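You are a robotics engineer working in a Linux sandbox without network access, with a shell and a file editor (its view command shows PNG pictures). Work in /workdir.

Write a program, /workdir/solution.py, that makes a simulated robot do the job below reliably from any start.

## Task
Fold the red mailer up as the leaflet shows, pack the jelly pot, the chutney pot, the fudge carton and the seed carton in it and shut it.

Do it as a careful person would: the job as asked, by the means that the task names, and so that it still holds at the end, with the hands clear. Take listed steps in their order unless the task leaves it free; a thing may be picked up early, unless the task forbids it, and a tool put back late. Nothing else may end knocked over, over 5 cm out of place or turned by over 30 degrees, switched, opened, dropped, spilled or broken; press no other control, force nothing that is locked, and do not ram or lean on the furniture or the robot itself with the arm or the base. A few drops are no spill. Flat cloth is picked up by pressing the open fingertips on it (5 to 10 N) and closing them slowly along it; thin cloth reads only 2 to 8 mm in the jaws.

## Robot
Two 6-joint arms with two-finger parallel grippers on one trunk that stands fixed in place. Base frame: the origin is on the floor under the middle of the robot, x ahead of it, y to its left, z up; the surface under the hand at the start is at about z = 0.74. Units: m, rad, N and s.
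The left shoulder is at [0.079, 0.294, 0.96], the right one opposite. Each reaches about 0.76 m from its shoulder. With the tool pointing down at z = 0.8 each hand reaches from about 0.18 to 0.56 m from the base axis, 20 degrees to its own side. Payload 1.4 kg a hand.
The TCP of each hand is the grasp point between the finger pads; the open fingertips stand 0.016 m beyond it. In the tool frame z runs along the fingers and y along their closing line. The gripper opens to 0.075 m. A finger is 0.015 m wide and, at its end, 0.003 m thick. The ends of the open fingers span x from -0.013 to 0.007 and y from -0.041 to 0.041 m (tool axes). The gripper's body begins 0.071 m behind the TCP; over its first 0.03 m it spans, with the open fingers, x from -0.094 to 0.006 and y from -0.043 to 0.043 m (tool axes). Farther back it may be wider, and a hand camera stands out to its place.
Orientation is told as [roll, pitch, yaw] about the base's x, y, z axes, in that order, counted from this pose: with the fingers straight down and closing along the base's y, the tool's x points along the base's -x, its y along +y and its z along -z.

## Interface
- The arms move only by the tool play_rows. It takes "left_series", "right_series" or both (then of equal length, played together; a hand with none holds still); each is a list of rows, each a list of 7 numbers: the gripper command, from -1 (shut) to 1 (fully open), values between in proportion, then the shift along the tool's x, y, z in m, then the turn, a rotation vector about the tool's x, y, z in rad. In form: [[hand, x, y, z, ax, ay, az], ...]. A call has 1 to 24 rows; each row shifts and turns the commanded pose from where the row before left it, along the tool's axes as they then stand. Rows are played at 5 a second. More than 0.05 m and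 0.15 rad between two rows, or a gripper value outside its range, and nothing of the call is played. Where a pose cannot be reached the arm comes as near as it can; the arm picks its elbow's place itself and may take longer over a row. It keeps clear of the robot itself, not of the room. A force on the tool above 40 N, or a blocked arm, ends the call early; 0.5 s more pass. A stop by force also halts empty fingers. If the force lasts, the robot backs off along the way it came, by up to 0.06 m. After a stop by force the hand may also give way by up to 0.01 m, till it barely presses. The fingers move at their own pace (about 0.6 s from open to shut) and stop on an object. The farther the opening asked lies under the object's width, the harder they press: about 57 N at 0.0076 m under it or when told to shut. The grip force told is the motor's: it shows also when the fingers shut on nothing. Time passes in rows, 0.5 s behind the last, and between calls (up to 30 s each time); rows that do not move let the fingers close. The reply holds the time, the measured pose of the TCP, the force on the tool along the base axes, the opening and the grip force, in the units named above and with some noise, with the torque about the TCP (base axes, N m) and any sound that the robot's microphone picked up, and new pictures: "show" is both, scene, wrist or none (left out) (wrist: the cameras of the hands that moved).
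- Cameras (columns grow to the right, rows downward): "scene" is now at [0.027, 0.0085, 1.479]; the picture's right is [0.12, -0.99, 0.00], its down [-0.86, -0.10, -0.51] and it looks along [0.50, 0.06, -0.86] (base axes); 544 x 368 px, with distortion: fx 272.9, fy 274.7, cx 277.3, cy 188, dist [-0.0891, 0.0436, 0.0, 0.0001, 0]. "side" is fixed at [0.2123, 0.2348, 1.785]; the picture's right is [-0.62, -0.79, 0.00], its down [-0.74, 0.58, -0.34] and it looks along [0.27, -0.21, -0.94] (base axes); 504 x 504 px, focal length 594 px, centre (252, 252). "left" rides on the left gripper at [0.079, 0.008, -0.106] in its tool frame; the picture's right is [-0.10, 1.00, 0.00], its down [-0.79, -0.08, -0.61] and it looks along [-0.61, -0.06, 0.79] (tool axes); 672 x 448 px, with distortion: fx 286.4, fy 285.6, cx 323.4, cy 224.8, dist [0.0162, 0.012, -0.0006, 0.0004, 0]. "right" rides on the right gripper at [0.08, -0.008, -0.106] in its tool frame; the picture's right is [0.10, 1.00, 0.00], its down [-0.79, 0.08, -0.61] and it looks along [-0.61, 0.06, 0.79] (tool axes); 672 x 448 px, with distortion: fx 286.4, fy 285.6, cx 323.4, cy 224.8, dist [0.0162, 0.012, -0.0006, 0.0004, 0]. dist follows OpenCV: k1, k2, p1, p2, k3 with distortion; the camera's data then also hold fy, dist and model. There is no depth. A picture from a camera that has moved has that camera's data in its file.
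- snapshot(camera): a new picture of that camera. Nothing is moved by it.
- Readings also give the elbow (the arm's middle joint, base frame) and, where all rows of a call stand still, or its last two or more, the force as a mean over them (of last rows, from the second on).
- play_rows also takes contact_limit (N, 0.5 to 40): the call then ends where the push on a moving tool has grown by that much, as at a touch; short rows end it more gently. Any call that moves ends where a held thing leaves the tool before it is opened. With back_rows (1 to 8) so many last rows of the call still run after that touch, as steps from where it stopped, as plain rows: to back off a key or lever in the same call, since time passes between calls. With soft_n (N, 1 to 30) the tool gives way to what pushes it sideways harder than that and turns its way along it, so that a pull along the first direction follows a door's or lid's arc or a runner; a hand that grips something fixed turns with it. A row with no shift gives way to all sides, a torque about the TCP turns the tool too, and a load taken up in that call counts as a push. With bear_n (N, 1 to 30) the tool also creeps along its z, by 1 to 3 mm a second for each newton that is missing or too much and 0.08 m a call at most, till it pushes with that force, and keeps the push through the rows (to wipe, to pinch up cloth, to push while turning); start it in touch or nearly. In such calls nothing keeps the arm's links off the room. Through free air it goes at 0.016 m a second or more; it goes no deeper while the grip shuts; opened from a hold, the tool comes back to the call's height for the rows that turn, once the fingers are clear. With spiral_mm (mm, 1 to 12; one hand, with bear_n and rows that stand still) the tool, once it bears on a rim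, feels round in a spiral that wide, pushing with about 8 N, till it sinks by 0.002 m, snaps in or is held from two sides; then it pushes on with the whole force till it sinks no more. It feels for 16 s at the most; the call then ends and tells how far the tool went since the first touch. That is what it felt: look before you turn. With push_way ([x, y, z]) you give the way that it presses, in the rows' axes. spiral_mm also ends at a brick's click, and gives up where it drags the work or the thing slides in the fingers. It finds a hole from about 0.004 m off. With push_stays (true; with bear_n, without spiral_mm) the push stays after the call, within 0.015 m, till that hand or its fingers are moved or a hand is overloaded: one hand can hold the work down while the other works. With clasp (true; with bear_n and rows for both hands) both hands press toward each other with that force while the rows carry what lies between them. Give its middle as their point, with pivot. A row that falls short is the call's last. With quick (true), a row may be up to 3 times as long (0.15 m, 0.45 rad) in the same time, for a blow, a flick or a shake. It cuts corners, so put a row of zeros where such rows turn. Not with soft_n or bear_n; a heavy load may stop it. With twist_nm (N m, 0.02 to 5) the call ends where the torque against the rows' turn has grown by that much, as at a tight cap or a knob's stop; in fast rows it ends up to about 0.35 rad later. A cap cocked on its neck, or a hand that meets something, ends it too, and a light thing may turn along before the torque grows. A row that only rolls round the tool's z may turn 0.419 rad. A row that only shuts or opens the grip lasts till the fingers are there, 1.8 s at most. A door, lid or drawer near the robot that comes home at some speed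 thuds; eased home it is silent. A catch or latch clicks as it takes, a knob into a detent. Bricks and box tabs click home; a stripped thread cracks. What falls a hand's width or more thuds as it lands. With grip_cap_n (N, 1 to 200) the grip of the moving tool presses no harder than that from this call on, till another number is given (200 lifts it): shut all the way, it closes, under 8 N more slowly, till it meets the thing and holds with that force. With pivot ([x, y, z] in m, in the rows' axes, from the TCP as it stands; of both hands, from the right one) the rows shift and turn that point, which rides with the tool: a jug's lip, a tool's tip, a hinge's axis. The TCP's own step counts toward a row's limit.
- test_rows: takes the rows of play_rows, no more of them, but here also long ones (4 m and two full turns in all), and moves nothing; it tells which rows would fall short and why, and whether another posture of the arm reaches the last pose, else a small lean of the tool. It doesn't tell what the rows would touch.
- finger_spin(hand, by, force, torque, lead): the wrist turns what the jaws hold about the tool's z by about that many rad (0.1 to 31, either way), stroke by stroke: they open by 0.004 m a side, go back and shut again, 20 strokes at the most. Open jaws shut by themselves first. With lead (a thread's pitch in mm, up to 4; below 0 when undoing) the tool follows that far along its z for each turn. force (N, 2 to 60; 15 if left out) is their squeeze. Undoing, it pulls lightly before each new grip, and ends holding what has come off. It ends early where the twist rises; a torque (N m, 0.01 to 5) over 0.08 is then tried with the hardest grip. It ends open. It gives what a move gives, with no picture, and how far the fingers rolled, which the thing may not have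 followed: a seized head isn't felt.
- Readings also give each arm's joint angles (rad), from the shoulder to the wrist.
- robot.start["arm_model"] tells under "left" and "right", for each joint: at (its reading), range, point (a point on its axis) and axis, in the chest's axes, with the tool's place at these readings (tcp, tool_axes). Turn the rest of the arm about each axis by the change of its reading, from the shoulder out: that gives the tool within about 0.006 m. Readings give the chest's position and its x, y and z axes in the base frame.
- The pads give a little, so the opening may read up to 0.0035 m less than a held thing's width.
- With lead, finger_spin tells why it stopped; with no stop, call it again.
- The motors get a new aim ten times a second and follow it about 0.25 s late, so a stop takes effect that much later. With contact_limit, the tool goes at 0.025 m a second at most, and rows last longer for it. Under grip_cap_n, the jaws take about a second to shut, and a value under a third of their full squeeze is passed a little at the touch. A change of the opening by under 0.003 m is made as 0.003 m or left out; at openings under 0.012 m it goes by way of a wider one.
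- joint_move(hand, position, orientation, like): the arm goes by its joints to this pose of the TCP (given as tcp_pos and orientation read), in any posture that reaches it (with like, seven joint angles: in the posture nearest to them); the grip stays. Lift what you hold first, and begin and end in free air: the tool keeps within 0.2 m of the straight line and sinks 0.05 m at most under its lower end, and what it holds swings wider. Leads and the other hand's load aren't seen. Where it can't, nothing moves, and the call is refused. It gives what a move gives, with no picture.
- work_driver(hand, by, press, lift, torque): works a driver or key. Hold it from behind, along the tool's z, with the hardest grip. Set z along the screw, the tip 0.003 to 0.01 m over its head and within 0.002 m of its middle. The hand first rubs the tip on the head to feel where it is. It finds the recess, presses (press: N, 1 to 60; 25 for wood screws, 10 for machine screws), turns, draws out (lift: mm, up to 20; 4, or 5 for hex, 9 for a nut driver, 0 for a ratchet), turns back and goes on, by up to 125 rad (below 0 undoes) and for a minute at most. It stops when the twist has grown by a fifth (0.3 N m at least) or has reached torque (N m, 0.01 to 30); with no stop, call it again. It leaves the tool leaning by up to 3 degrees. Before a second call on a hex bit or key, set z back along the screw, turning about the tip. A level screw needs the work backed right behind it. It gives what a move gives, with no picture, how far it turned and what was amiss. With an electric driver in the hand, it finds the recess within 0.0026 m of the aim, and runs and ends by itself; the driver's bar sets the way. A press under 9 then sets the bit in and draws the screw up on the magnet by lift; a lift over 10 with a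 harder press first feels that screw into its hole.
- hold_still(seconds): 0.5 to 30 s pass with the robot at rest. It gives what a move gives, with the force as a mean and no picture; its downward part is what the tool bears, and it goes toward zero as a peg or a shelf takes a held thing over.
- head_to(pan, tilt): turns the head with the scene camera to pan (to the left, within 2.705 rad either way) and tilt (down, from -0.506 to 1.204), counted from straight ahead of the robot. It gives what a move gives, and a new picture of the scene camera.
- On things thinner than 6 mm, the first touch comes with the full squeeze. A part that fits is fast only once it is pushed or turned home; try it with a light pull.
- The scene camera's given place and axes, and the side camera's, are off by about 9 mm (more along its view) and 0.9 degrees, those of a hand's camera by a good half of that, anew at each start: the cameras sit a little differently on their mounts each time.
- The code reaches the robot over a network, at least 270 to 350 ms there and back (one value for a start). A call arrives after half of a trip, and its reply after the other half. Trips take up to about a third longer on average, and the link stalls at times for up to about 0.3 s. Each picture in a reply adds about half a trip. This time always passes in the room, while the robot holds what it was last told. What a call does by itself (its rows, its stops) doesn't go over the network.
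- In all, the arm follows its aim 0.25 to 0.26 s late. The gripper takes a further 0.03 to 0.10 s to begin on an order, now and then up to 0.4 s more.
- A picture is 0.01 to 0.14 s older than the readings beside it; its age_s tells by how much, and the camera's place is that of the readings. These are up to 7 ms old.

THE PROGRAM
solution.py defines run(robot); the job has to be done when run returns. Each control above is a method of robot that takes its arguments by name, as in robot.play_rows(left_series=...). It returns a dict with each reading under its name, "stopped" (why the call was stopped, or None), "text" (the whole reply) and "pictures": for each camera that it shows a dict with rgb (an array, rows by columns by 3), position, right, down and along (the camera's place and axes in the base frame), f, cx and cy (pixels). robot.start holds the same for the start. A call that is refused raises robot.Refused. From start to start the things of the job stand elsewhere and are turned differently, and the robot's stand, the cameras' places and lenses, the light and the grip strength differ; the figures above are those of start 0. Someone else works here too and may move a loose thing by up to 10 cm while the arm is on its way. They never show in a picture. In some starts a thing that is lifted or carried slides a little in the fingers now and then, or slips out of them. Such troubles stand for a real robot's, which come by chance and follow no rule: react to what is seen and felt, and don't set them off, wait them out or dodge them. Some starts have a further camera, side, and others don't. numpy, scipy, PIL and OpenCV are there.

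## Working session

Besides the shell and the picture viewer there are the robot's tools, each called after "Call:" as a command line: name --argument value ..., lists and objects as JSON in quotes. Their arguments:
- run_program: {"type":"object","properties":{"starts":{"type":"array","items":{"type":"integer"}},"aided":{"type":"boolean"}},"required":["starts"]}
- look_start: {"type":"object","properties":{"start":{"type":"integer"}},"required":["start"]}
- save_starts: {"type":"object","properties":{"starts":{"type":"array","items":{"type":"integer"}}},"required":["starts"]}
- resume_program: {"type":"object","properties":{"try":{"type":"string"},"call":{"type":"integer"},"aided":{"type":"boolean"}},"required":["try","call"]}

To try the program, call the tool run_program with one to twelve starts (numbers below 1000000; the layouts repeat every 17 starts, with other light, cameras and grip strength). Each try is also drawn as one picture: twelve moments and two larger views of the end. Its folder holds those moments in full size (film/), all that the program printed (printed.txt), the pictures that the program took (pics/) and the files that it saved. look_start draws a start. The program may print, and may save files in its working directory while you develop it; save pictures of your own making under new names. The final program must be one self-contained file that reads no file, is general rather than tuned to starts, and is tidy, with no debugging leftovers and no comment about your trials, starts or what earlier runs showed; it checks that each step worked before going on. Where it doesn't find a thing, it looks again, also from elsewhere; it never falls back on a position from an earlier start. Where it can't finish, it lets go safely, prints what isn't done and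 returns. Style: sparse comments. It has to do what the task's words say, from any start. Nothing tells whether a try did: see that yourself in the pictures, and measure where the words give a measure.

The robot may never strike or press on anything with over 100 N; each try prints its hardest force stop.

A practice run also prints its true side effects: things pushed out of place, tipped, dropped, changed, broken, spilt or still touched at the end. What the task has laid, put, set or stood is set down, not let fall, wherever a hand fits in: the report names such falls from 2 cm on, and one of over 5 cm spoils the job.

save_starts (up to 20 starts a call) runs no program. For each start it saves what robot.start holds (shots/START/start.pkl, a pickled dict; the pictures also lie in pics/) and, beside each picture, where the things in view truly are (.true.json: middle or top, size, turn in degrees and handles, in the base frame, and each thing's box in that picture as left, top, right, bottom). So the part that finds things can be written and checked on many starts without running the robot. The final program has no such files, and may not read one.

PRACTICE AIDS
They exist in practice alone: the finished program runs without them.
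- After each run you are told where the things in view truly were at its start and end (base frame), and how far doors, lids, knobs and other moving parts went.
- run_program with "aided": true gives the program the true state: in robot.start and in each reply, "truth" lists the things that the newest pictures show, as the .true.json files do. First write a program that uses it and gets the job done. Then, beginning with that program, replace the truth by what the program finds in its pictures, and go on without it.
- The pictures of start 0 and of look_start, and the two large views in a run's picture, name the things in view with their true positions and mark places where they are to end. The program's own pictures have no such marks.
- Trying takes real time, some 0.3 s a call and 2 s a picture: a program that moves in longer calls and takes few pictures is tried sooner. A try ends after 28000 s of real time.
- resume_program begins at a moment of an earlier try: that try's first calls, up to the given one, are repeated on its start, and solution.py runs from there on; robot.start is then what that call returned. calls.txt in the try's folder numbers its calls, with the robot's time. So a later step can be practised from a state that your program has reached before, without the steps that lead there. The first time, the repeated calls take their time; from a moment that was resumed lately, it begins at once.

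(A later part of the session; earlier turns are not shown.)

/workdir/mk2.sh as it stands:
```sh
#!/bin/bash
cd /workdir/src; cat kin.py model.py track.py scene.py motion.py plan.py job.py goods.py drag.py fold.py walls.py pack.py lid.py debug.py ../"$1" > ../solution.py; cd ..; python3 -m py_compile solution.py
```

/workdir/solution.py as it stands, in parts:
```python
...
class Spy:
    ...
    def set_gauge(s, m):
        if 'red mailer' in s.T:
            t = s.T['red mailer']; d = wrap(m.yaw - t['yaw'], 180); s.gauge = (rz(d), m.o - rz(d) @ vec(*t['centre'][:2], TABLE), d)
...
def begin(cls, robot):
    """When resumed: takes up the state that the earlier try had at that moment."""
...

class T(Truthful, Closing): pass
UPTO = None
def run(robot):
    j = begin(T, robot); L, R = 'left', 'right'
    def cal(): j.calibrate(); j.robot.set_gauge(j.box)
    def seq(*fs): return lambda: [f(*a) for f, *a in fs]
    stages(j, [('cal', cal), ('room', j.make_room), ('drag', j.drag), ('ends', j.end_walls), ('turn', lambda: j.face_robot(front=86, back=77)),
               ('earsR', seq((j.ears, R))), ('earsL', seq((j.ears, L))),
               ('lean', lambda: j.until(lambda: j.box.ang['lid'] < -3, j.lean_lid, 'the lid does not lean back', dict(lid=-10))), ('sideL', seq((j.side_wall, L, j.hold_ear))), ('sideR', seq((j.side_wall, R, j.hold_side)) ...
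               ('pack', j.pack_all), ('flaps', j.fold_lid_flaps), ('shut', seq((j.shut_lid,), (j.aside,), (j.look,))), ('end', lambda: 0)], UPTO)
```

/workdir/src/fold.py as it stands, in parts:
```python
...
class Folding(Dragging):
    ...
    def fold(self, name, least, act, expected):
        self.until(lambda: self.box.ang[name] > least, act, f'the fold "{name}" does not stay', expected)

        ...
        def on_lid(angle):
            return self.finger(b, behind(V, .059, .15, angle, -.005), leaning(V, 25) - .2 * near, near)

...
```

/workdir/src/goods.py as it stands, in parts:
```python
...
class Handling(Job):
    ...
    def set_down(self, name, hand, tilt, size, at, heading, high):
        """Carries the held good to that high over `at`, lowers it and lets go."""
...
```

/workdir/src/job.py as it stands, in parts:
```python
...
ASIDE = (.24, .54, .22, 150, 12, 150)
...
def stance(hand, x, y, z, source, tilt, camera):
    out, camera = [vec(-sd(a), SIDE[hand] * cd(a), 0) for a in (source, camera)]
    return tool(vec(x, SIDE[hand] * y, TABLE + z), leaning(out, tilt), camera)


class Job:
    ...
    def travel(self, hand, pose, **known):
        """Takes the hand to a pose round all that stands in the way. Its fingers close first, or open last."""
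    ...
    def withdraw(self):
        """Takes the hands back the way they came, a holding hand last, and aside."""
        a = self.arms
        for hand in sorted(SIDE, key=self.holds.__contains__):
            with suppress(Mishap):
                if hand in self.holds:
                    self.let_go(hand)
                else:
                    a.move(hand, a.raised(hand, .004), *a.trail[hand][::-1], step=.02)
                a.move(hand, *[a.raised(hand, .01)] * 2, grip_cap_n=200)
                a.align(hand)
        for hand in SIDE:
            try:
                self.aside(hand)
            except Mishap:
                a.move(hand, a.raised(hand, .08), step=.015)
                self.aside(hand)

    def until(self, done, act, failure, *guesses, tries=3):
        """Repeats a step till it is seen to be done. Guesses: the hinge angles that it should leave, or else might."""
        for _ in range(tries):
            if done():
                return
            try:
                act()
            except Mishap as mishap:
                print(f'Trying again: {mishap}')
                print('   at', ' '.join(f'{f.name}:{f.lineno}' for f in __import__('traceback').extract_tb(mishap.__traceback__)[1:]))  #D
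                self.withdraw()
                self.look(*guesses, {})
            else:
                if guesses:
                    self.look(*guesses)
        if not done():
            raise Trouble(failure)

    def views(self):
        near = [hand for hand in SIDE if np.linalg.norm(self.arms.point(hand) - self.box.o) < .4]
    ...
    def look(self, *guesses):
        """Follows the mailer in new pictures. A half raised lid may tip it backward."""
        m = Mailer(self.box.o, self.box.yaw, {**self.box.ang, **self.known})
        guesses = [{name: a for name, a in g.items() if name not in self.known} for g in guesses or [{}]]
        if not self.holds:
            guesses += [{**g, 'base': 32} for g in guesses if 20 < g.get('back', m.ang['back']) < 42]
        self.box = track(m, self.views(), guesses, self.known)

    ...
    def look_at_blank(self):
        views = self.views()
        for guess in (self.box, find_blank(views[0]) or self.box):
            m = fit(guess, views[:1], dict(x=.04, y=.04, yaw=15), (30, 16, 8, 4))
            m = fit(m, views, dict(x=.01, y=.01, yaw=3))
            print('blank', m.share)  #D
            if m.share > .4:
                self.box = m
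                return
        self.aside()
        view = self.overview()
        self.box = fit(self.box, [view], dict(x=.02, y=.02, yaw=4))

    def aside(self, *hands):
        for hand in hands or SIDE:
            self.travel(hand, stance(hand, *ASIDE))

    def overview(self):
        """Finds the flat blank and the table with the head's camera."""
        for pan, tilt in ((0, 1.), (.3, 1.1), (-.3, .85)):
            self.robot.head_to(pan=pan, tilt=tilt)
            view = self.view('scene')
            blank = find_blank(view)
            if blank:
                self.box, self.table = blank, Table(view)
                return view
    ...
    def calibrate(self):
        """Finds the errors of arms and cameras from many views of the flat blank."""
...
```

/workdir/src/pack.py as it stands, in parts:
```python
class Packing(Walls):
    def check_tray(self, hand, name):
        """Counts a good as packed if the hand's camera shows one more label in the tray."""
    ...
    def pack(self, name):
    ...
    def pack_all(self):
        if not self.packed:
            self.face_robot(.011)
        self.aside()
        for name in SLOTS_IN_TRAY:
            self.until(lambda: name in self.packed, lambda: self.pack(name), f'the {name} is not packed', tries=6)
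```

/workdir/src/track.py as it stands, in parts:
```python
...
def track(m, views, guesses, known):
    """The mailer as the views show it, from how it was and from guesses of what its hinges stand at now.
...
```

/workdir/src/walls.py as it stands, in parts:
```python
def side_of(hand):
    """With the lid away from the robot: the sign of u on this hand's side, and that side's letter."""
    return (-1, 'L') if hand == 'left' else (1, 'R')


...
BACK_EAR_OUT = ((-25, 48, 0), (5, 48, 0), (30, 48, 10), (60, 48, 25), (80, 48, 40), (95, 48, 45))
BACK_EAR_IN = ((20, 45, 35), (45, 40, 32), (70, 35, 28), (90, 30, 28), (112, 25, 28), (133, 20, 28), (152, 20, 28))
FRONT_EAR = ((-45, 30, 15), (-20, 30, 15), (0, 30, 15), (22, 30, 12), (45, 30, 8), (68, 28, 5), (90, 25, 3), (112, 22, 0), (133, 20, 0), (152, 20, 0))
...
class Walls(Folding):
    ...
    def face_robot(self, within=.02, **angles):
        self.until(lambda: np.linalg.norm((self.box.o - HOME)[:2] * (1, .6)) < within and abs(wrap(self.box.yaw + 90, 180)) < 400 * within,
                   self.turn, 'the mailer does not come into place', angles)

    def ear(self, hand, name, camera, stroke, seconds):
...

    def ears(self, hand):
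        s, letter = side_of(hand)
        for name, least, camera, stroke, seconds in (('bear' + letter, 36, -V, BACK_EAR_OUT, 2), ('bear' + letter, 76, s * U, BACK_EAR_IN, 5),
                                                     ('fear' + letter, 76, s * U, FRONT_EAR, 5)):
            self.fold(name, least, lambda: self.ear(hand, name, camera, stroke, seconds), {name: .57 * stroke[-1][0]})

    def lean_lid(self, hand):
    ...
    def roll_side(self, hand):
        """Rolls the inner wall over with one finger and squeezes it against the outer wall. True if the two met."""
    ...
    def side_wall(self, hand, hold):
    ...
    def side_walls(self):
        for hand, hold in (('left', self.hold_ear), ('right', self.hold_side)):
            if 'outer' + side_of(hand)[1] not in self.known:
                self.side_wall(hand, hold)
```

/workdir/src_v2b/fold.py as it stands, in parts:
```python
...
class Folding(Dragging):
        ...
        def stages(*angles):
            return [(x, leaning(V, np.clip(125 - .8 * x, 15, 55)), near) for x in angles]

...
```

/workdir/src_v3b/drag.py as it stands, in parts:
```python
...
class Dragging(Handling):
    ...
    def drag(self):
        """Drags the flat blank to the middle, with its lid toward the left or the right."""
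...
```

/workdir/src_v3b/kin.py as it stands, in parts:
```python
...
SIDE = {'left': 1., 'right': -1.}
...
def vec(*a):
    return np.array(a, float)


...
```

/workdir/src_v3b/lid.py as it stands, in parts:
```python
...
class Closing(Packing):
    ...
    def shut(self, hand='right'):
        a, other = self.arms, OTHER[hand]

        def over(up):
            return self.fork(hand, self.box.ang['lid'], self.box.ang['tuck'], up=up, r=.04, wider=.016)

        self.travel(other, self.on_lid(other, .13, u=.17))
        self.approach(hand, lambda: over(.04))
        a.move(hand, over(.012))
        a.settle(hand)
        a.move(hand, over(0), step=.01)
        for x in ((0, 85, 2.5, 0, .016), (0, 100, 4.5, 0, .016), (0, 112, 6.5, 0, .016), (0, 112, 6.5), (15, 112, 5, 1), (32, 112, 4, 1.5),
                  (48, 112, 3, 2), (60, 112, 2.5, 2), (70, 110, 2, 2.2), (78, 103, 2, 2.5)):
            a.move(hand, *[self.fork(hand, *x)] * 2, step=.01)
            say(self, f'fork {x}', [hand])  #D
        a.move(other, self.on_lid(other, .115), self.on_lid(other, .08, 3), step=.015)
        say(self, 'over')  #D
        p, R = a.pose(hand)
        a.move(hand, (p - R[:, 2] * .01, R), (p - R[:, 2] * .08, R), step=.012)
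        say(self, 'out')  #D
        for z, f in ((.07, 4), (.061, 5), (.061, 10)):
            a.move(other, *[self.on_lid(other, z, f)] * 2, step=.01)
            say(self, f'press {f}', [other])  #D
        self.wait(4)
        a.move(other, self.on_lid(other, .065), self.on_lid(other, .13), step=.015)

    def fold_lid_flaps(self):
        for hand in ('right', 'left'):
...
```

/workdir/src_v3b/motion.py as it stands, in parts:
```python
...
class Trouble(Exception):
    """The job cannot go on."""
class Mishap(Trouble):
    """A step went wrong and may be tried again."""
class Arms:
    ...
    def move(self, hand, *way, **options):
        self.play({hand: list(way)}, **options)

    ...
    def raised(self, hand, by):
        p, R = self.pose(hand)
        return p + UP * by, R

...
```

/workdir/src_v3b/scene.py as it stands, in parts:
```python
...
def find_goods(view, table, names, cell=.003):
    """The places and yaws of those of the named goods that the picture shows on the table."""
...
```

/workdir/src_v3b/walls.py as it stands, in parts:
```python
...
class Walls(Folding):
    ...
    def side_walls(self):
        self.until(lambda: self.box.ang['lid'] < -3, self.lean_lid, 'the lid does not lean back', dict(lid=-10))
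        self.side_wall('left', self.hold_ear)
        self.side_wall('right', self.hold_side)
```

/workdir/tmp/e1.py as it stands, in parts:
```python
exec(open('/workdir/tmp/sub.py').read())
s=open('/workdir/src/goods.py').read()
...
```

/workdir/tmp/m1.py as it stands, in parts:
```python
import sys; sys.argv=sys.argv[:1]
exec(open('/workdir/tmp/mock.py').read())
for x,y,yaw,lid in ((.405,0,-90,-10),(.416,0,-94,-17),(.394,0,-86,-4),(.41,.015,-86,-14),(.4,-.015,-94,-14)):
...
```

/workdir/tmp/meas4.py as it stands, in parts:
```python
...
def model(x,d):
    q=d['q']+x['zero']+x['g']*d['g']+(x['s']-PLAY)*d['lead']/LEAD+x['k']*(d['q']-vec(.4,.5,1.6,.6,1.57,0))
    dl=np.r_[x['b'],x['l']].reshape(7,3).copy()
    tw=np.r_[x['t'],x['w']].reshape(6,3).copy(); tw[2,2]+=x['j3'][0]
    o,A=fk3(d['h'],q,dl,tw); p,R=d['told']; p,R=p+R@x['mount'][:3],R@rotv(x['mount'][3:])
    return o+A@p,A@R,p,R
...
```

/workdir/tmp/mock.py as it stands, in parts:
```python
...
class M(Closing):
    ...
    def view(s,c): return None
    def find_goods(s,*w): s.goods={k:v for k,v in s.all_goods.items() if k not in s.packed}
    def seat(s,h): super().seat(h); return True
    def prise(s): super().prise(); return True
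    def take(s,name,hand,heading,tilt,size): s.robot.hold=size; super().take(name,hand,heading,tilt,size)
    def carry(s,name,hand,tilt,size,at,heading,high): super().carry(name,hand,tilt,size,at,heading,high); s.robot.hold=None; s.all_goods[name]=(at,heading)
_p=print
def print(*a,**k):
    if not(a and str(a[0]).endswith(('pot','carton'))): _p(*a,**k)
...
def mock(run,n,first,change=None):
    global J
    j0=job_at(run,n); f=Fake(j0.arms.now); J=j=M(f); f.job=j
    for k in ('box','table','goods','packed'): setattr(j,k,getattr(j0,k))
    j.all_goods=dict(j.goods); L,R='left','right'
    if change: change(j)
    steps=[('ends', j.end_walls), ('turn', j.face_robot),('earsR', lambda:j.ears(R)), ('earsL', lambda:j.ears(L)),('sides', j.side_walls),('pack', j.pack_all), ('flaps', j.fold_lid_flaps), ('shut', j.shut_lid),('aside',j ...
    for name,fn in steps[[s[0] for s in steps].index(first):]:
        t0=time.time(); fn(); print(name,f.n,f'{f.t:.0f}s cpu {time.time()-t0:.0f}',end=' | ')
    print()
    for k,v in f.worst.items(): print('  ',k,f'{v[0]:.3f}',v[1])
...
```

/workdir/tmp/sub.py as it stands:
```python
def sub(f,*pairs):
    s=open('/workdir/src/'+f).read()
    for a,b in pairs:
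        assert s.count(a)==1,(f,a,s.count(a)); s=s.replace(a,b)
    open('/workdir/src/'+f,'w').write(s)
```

```bash
cd /workdir && cat > tmp/e2.py <<'E'
exec(open('/workdir/tmp/sub.py').read())
sub('job.py',
("""        for hand in SIDE:
            try:
                self.aside(hand)
            except Mishap:
                a.move(hand, a.raised(hand, .08), step=.015)
                self.aside(hand)
""","""        self.aside()
"""),
("""        for _ in range(tries):
            if done():
                return
            try:
                act()
            except Mishap as mishap:
""","""        for left in range(tries, -1, -1):
            try:
                if done():
                    return
                if left:
                    act()
                    if guesses:
                        self.look(*guesses)
            except Mishap as mishap:
"""),
("""            else:
                if guesses:
                    self.look(*guesses)
        if not done():
            raise Trouble(failure)
""","""        raise Trouble(failure)
"""),
("""        for hand in hands or SIDE:
            self.travel(hand, stance(hand, *ASIDE))
""","""        for hand in hands or SIDE:
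            for _ in range(3):
                with suppress(Mishap):
                    self.travel(hand, stance(hand, *ASIDE))
                    break
                print('no way aside', hand)  #D
                with suppress(Mishap):
                    self.arms.move(hand, self.arms.raised(hand, .04), step=.015)
            else:
                raise Mishap(f'the {hand} hand cannot get out of the way')
"""))
sub('walls.py',
("""    def ears(self, hand):
        s, letter = side_of(hand)
        for name, least, camera, stroke, seconds in (('bear' + letter, 36, -V, BACK_EAR_OUT, 2), ('bear' + letter, 76, s * U, BACK_EAR_IN, 5),
                                                     ('fear' + letter, 76, s * U, FRONT_EAR, 5)):
            self.fold(name, least, lambda: self.ear(hand, name, camera, stroke, seconds), {name: .57 * stroke[-1][0]})
""","""    def ears(self):
        self.face_robot(front=86, back=77)
        for hand in ('right', 'left'):
            s, letter = side_of(hand)
            for name, least, camera, stroke, seconds in (('bear' + letter, 36, -V, BACK_EAR_OUT, 2), ('bear' + letter, 76, s * U, BACK_EAR_IN, 5),
                                                         ('fear' + letter, 76, s * U, FRONT_EAR, 5)):
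                self.fold(name, least, lambda: self.ear(hand, name, camera, stroke, seconds), {name: .57 * stroke[-1][0]})
"""),
("""        for hand, hold in (('left', self.hold_ear), ('right', self.hold_side)):
            if 'outer' + side_of(hand)[1] not in self.known:
                self.side_wall(hand, hold)
""","""        self.side_wall('left', self.hold_ear)
        self.side_wall('right', self.hold_side)
"""))
sub('pack.py',("""        if not self.packed:
            self.face_robot(.011)
""","""        self.face_robot(.011)
"""))
sub('lid.py',("""        a.move(other, self.on_lid(other, .065), self.on_lid(other, .13), step=.015)
""","""        a.move(other, self.on_lid(other, .065), self.on_lid(other, .13), step=.015)
        self.aside()
"""))
open('/workdir/src/main.py','w').write('''

def run(robot):
    job = Closing(robot)
    steps = [('find the mailer', job.calibrate), ('move the goods out of the way', job.make_room),
             ('bring the blank into place', job.drag), ('raise the front and back walls', job.end_walls),
             ('turn the ears in', job.ears), ('fold the side walls', job.side_walls), ('pack the goods', job.pack_all),
             ('fold the wings and the tuck flap', job.fold_lid_flaps), ('shut the lid', job.shut_lid)]
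    for k, (_, step) in enumerate(steps):
        try:
            step()
        except Exception as trouble:
            with suppress(Exception):
                job.withdraw()
            print(f'Stopped: {trouble}. Not done: ' + '; '.join(what for what, _ in steps[k:]) + '.')
            return
    print('The mailer is folded, packed and shut.')
''')
open('/workdir/exp/y4.py','w').write('''

class T(Truthful, Closing): pass
UPTO = None
FALLBACK = False
def run(robot):
    j = begin(T, robot); L, R = 'left', 'right'
    def cal(): j.calibrate(); j.robot.set_gauge(j.box)
    stages(j, [('cal', cal), ('room', j.make_room), ('drag', j.drag), ('ends', j.end_walls), ('ears', j.ears),
               ('sideL', lambda: j.side_wall(L, j.hold_ear)), ('sideR', lambda: j.side_wall(R, j.hold_side)),
               ('pack', j.pack_all), ('flaps', j.fold_lid_flaps), ('shut', j.shut_lid), ('end', lambda: 0)], UPTO)
''')
s=open('/workdir/tmp/mock.py').read()
s=s.replace("def find_goods(s,*w): s.goods={k:v for k,v in s.all_goods.items() if k not in s.packed}","def find_goods(s,*w): s.goods={k:v for k,v in s.all_goods.items() if k not in s.packed}; return True\n    def check_tray(s,hand,name): s.packed[name]=vec(0,0)\n    def roll_side(s,h): super().roll_side(h); return True")
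s=s.replace("super().take(name,hand,heading,tilt,size)","return super().take(name,hand,heading,tilt,size)")
s=s.replace("def carry(s,name,hand,tilt,size,at,heading,high): super().carry(","def set_down(s,name,hand,tilt,size,at,heading,high): super().set_down(")
s=s.replace("('turn', j.face_robot),('earsR', lambda:j.ears(R)), ('earsL', lambda:j.ears(L)),","('ears', j.ears),")
s=s.replace("j.all_goods=dict(j.goods);","j.packed={}; j.known=j0.known; j.all_goods=dict(j.goods);")
open('/workdir/tmp/mock.py','w').write(s)
E
python3 tmp/e2.py; cat > mkfinal.sh <<'E'
#!/bin/bash
cd /workdir/src; cat kin.py model.py track.py scene.py motion.py plan.py job.py goods.py drag.py fold.py walls.py pack.py lid.py main.py | grep -v '  #D$' > ../solution.py; cd ..; python3 -m py_compile solution.py
E
chmod +x mkfinal.sh; ./mkfinal.sh; cat tmp/undef.py | head -20; python3 tmp/undef.py; ./mk2.sh exp/y4.py; python3 tmp/undef.py; W=1 python3 tmp/mock.py 065_start6 133 ends;  W=1 python3 tmp/mock.py 065_start5 137 ends
```

```text
import symtable,sys,builtins,ast
src=open(sys.argv[1] if len(sys.argv)>1 else '/workdir/solution.py').read()
top=symtable.symtable(src,'s','exec'); known={s.get_name() for s in top.get_symbols() if s.is_assigned() or s.is_imported() or s.is_namespace()}|set(dir(builtins))
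used=set()
def walk(t):
    for s in t.get_symbols():
        if s.is_global() and s.is_referenced():
            used.add(s.get_name())
            if s.get_name() not in known: print('undefined',s.get_name(),'in',t.get_name(),t.get_lineno())
    for c in t.get_children(): walk(c)
walk(top)
tree=ast.parse(src)
attrs={n.attr for n in ast.walk(tree) if isinstance(n,ast.Attribute) and isinstance(n.ctx,ast.Load)}
stored={n.attr for n in ast.walk(tree) if isinstance(n,ast.Attribute) and isinstance(n.ctx,ast.Store)}
methods={f.name for c in ast.walk(tree) if isinstance(c,ast.ClassDef) for f in c.body if isinstance(f,ast.FunctionDef)}
print('unused globals',sorted(known-set(dir(builtins))-used))
print('unused methods',sorted(m for m in methods-attrs if not m.startswith('__')))
print('unknown self attrs',sorted({n.attr for n in ast.walk(tree) if isinstance(n,ast.Attribute) and isinstance(n.value,ast.Name) and n.value.id in('self','a') and n.attr not in methods|stored}))
unused globals ['run', 'ry']
unused methods ['on_level']
unknown self attrs []
unused globals ['os', 'run', 'ry']
unused methods ['on_level', 'side_walls']
unknown self attrs []
ends 126 227s cpu 5 | ears 283 496s cpu 5 | sides 429 717s cpu 3 | pack 504 873s cpu 5 | flaps 598 1026s cpu 1 | shut 631 1090s cpu 2 | aside 633 1093s cpu 0 | 
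   ('reach', 'left', 'end_walls/raise_lid/travel') -0.102 [ -8.  74.  40.  94.  46. -32.]
   ('reach', 'left', 'mock/end_walls/raise_lid') -0.253 [  0.  55.  41. 103.  46. -20.]
   ('reach', 'left', 'end_walls/raise_lid/settle') 0.003 [ -7.  75.  45.  88.  46. -31.]
   ('self', 'right', 'front_wall/see_saw/travel') -0.002 0
   ('reach', 'left', 'front_wall/see_saw/travel') -0.253 [  0.  55.  41. 103.  46. -20.]
   ('body tuck', 'left', 'end_walls/front_wall/see_saw') -0.002 
   ('body front', 'right', 'front_wall/bend/push_flap') -0.002 
   ('body front', 'right', 'end_walls/front_wall/bend') -0.002 
   ('reach', 'left', 'end_walls/raise_back_wall/travel') -0.417 [-13.  93.  14. 112.  43. -43.]
   ('reach', 'left', 'mock/end_walls/raise_back_wall') -0.394 [-13.  93.  14. 111.  43. -42.]
   ('reach', 'left', 'end_walls/raise_back_wall/settle') -0.387 [-13.  94.  14. 110.  43. -42.]
   ('body front', 'right', 'end_walls/raise_back_wall/press') -0.002 
   ('body tuck', 'left', 'mock/end_walls/raise_back_wall') -0.002 
   ('body lid', 'left', 'raise_back_wall/bend/push_flap') -0.002 
   ('body tuck', 'left', 'raise_back_wall/bend/push_flap') -0.002 
   ('body lid', 'left', 'end_walls/raise_back_wall/bend') -0.002 
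   ('body lid', 'left', 'mock/end_walls/raise_back_wall') -0.002 
   ('body front', 'right', 'end_walls/raise_back_wall/let_go') 0.002 
   ('body lid', 'left', 'back_wall/bend/push_flap') -0.002 
   ('body tuck', 'left', 'back_wall/bend/push_flap') -0.033 
   ('body tuck', 'left', 'end_walls/back_wall/bend') -0.029 
   ('body lid', 'left', 'end_walls/back_wall/bend') -0.002 
   ('body lid', 'left', 'mock/end_walls/back_wall') -0.002 
   ('body tuck', 'left', 'mock/end_walls/back_wall') -0.000 
   ('self', 'right', 'ear/bend/push_flap') -0.005 5
   ('self', 'right', 'ears/ear/bend') -0.005 5
   ('self', 'left', 'ear/bend/push_flap') -0.005 5
   ('self', 'left', 'ears/ear/bend') -0.005 5
   ('body tuck', 'left', 'roll/hold_ear/lean_lid') -0.001 
   ('body fearR', 'right', 'side_wall/roll/raise_side') 0.000 
   ('body innerL', 'left', 'roll/roll_side/roll_side') -0.002 
   ('body fearL', 'left', 'roll/roll_side/roll_side') -0.002 
   ('body front', 'left', 'roll/roll_side/roll_side') -0.002 
   ('body innerL', 'left', 'roll_side/roll_side/let_go') -0.004 
   ('body fearL', 'left', 'roll_side/roll_side/let_go') -0.002 
   ('body innerR', 'right', 'roll/roll_side/roll_side') -0.002 
   ('body outerR', 'right', 'roll/roll_side/roll_side') -0.002 
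   ('body fearR', 'right', 'roll/roll_side/roll_side') -0.002 
   ('body front', 'right', 'roll_side/roll_side/let_go') -0.002 
   ('body outerR', 'right', 'roll_side/roll_side/let_go') -0.002 
   ('body innerR', 'right', 'roll_side/roll_side/let_go') -0.002 
   ('body innerL', 'left', 'carry/set_down/set_down') 0.001 
   ('body fearL', 'left', 'carry/set_down/set_down') -0.002 
   ('body front', 'left', 'carry/set_down/set_down') 0.002 
   ('body topR', 'right', 'carry/set_down/set_down') -0.002 
   ('body fearR', 'right', 'carry/set_down/set_down') -0.002 
   ('body outerR', 'right', 'carry/set_down/set_down') -0.002 
   ('body wingR', 'right', 'mock/fold_lid_flaps/turn_tuck') -0.002 
   ('body tuck', 'right', 'mock/fold_lid_flaps/turn_tuck') -0.002 
   ('body lid', 'right', 'mock/fold_lid_flaps/turn_tuck') -0.002 
   ('self', 'right', 'fold_lid_flaps/turn_tuck/let_go') -0.003 0
   ('body tuck', 'right', 'mock/shut_lid/shut') 0.002 
   ('body tuck', 'left', 'mock/shut_lid/shut') -0.002 
ends 126 221s cpu 4 | ears 283 489s cpu 4 | sides 429 710s cpu 3 | pack 506 871s cpu 6 | flaps 600 1025s cpu 1 | shut 634 1090s cpu 2 | aside 636 1093s cpu 0 | 
   ('body tuck', 'left', 'end_walls/front_wall/see_saw') -0.002 
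   ('body front', 'right', 'front_wall/bend/push_flap') -0.002 
   ('body front', 'right', 'end_walls/front_wall/bend') -0.002 
   ('body front', 'right', 'end_walls/raise_back_wall/press') -0.002 
   ('body tuck', 'left', 'mock/end_walls/raise_back_wall') -0.002 
   ('body lid', 'left', 'mock/end_walls/raise_back_wall') -0.002 
   ('body tuck', 'left', 'raise_back_wall/bend/push_flap') -0.002 
   ('body lid', 'left', 'raise_back_wall/bend/push_flap') -0.002 
   ('body lid', 'left', 'end_walls/raise_back_wall/bend') -0.000 
   ('body tuck', 'left', 'end_walls/raise_back_wall/bend') -0.002 
   ('body front', 'right', 'end_walls/raise_back_wall/let_go') -0.001 
   ('body lid', 'left', 'back_wall/bend/push_flap') -0.002 
   ('body tuck', 'left', 'back_wall/bend/push_flap') -0.034 
   ('body tuck', 'left', 'end_walls/back_wall/bend') -0.027 
   ('body wingR', 'left', 'end_walls/back_wall/bend') -0.002 
   ('body lid', 'left', 'end_walls/back_wall/bend') -0.002 
   ('body lid', 'left', 'mock/end_walls/back_wall') -0.001 
   ('body tuck', 'left', 'mock/end_walls/back_wall') -0.002 
   ('body lid', 'left', 'ears/face_robot/turn') -0.002 
   ('self', 'right', 'ear/bend/push_flap') -0.006 5
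   ('self', 'right', 'ears/ear/bend') -0.006 5
   ('self', 'left', 'ear/bend/push_flap') -0.006 5
   ('self', 'left', 'ears/ear/bend') -0.006 5
   ('body tuck', 'left', 'roll/hold_ear/lean_lid') -0.000 
   ('body fearR', 'right', 'side_wall/roll/raise_side') -0.000 
   ('body innerL', 'left', 'roll/roll_side/roll_side') -0.002 
   ('body topL', 'left', 'roll/roll_side/roll_side') -0.002 
   ('body outerL', 'left', 'roll/roll_side/roll_side') -0.002 
   ('body fearL', 'left', 'roll/roll_side/roll_side') -0.002 
   ('body front', 'left', 'roll/roll_side/roll_side') -0.002 
   ('body innerL', 'left', 'roll_side/roll_side/let_go') -0.004 
   ('body outerL', 'left', 'roll_side/roll_side/let_go') -0.002 
   ('body innerR', 'right', 'roll/roll_side/roll_side') -0.002 
   ('body topR', 'right', 'roll/roll_side/roll_side') -0.002 
   ('body fearR', 'right', 'roll/roll_side/roll_side') -0.002 
   ('body front', 'right', 'roll/roll_side/roll_side') -0.002 
   ('body innerR', 'right', 'roll_side/roll_side/let_go') -0.003 
   ('body outerR', 'right', 'roll_side/roll_side/let_go') -0.002 
   ('body innerL', 'left', 'carry/set_down/set_down') -0.000 
   ('body fearL', 'left', 'carry/set_down/set_down') -0.002 
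   ('body front', 'left', 'carry/set_down/set_down') 0.002 
   ('body topR', 'right', 'carry/set_down/set_down') -0.002 
   ('body innerR', 'right', 'carry/set_down/set_down') -0.002 
   ('body fearR', 'right', 'carry/set_down/set_down') -0.002 
   ('body outerR', 'right', 'carry/set_down/set_down') -0.002 
   ('body wingR', 'right', 'mock/fold_lid_flaps/turn_tuck') -0.001 
   ('body tuck', 'right', 'mock/fold_lid_flaps/turn_tuck') -0.002 
   ('body lid', 'right', 'mock/fold_lid_flaps/turn_tuck') -0.002 
   ('self', 'right', 'fold_lid_flaps/turn_tuck/let_go') -0.004 0
   ('self', 'right', 'shut/approach/travel') 0.002 0
   ('body tuck', 'right', 'mock/shut_lid/shut') 0.002 
   ('body tuck', 'left', 'mock/shut_lid/shut') -0.002 
   ('self', 'left', 'mock/shut_lid/shut') 0.002 5
```

```bash
cd /workdir && ls && wc -l src/*.py solution.py && cat exp/y4.py
```

```text
__pycache__
cal.py
cal2.py
dev.py
exp
geo.py
lg
mark
marks
mk.sh
mk2.sh
mkfinal.sh
mont.py
pics
rect.py
runs
shots
solution.py
src
src_v1
src_v2a
src_v2b
src_v3a
src_v3b
start0
t1.py
t2.py
t3.py
tips.py
tmp
   129 src/debug.py
    88 src/drag.py
   186 src/fold.py
   155 src/goods.py
   180 src/job.py
   110 src/kin.py
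   117 src/lid.py
    17 src/main.py
   124 src/model.py
   151 src/motion.py
    40 src/pack.py
   125 src/plan.py
   122 src/scene.py
   300 src/track.py
   272 src/walls.py
    84 src/xlib.py
  2110 solution.py
  4310 total


class T(Truthful, Closing): pass
UPTO = None
FALLBACK = False
def run(robot):
    j = begin(T, robot); L, R = 'left', 'right'
    def cal(): j.calibrate(); j.robot.set_gauge(j.box)
    stages(j, [('cal', cal), ('room', j.make_room), ('drag', j.drag), ('ends', j.end_walls), ('ears', j.ears),
               ('sideL', lambda: j.side_wall(L, j.hold_ear)), ('sideR', lambda: j.side_wall(R, j.hold_side)),
               ('pack', j.pack_all), ('flaps', j.fold_lid_flaps), ('shut', j.shut_lid), ('end', lambda: 0)], UPTO)
```

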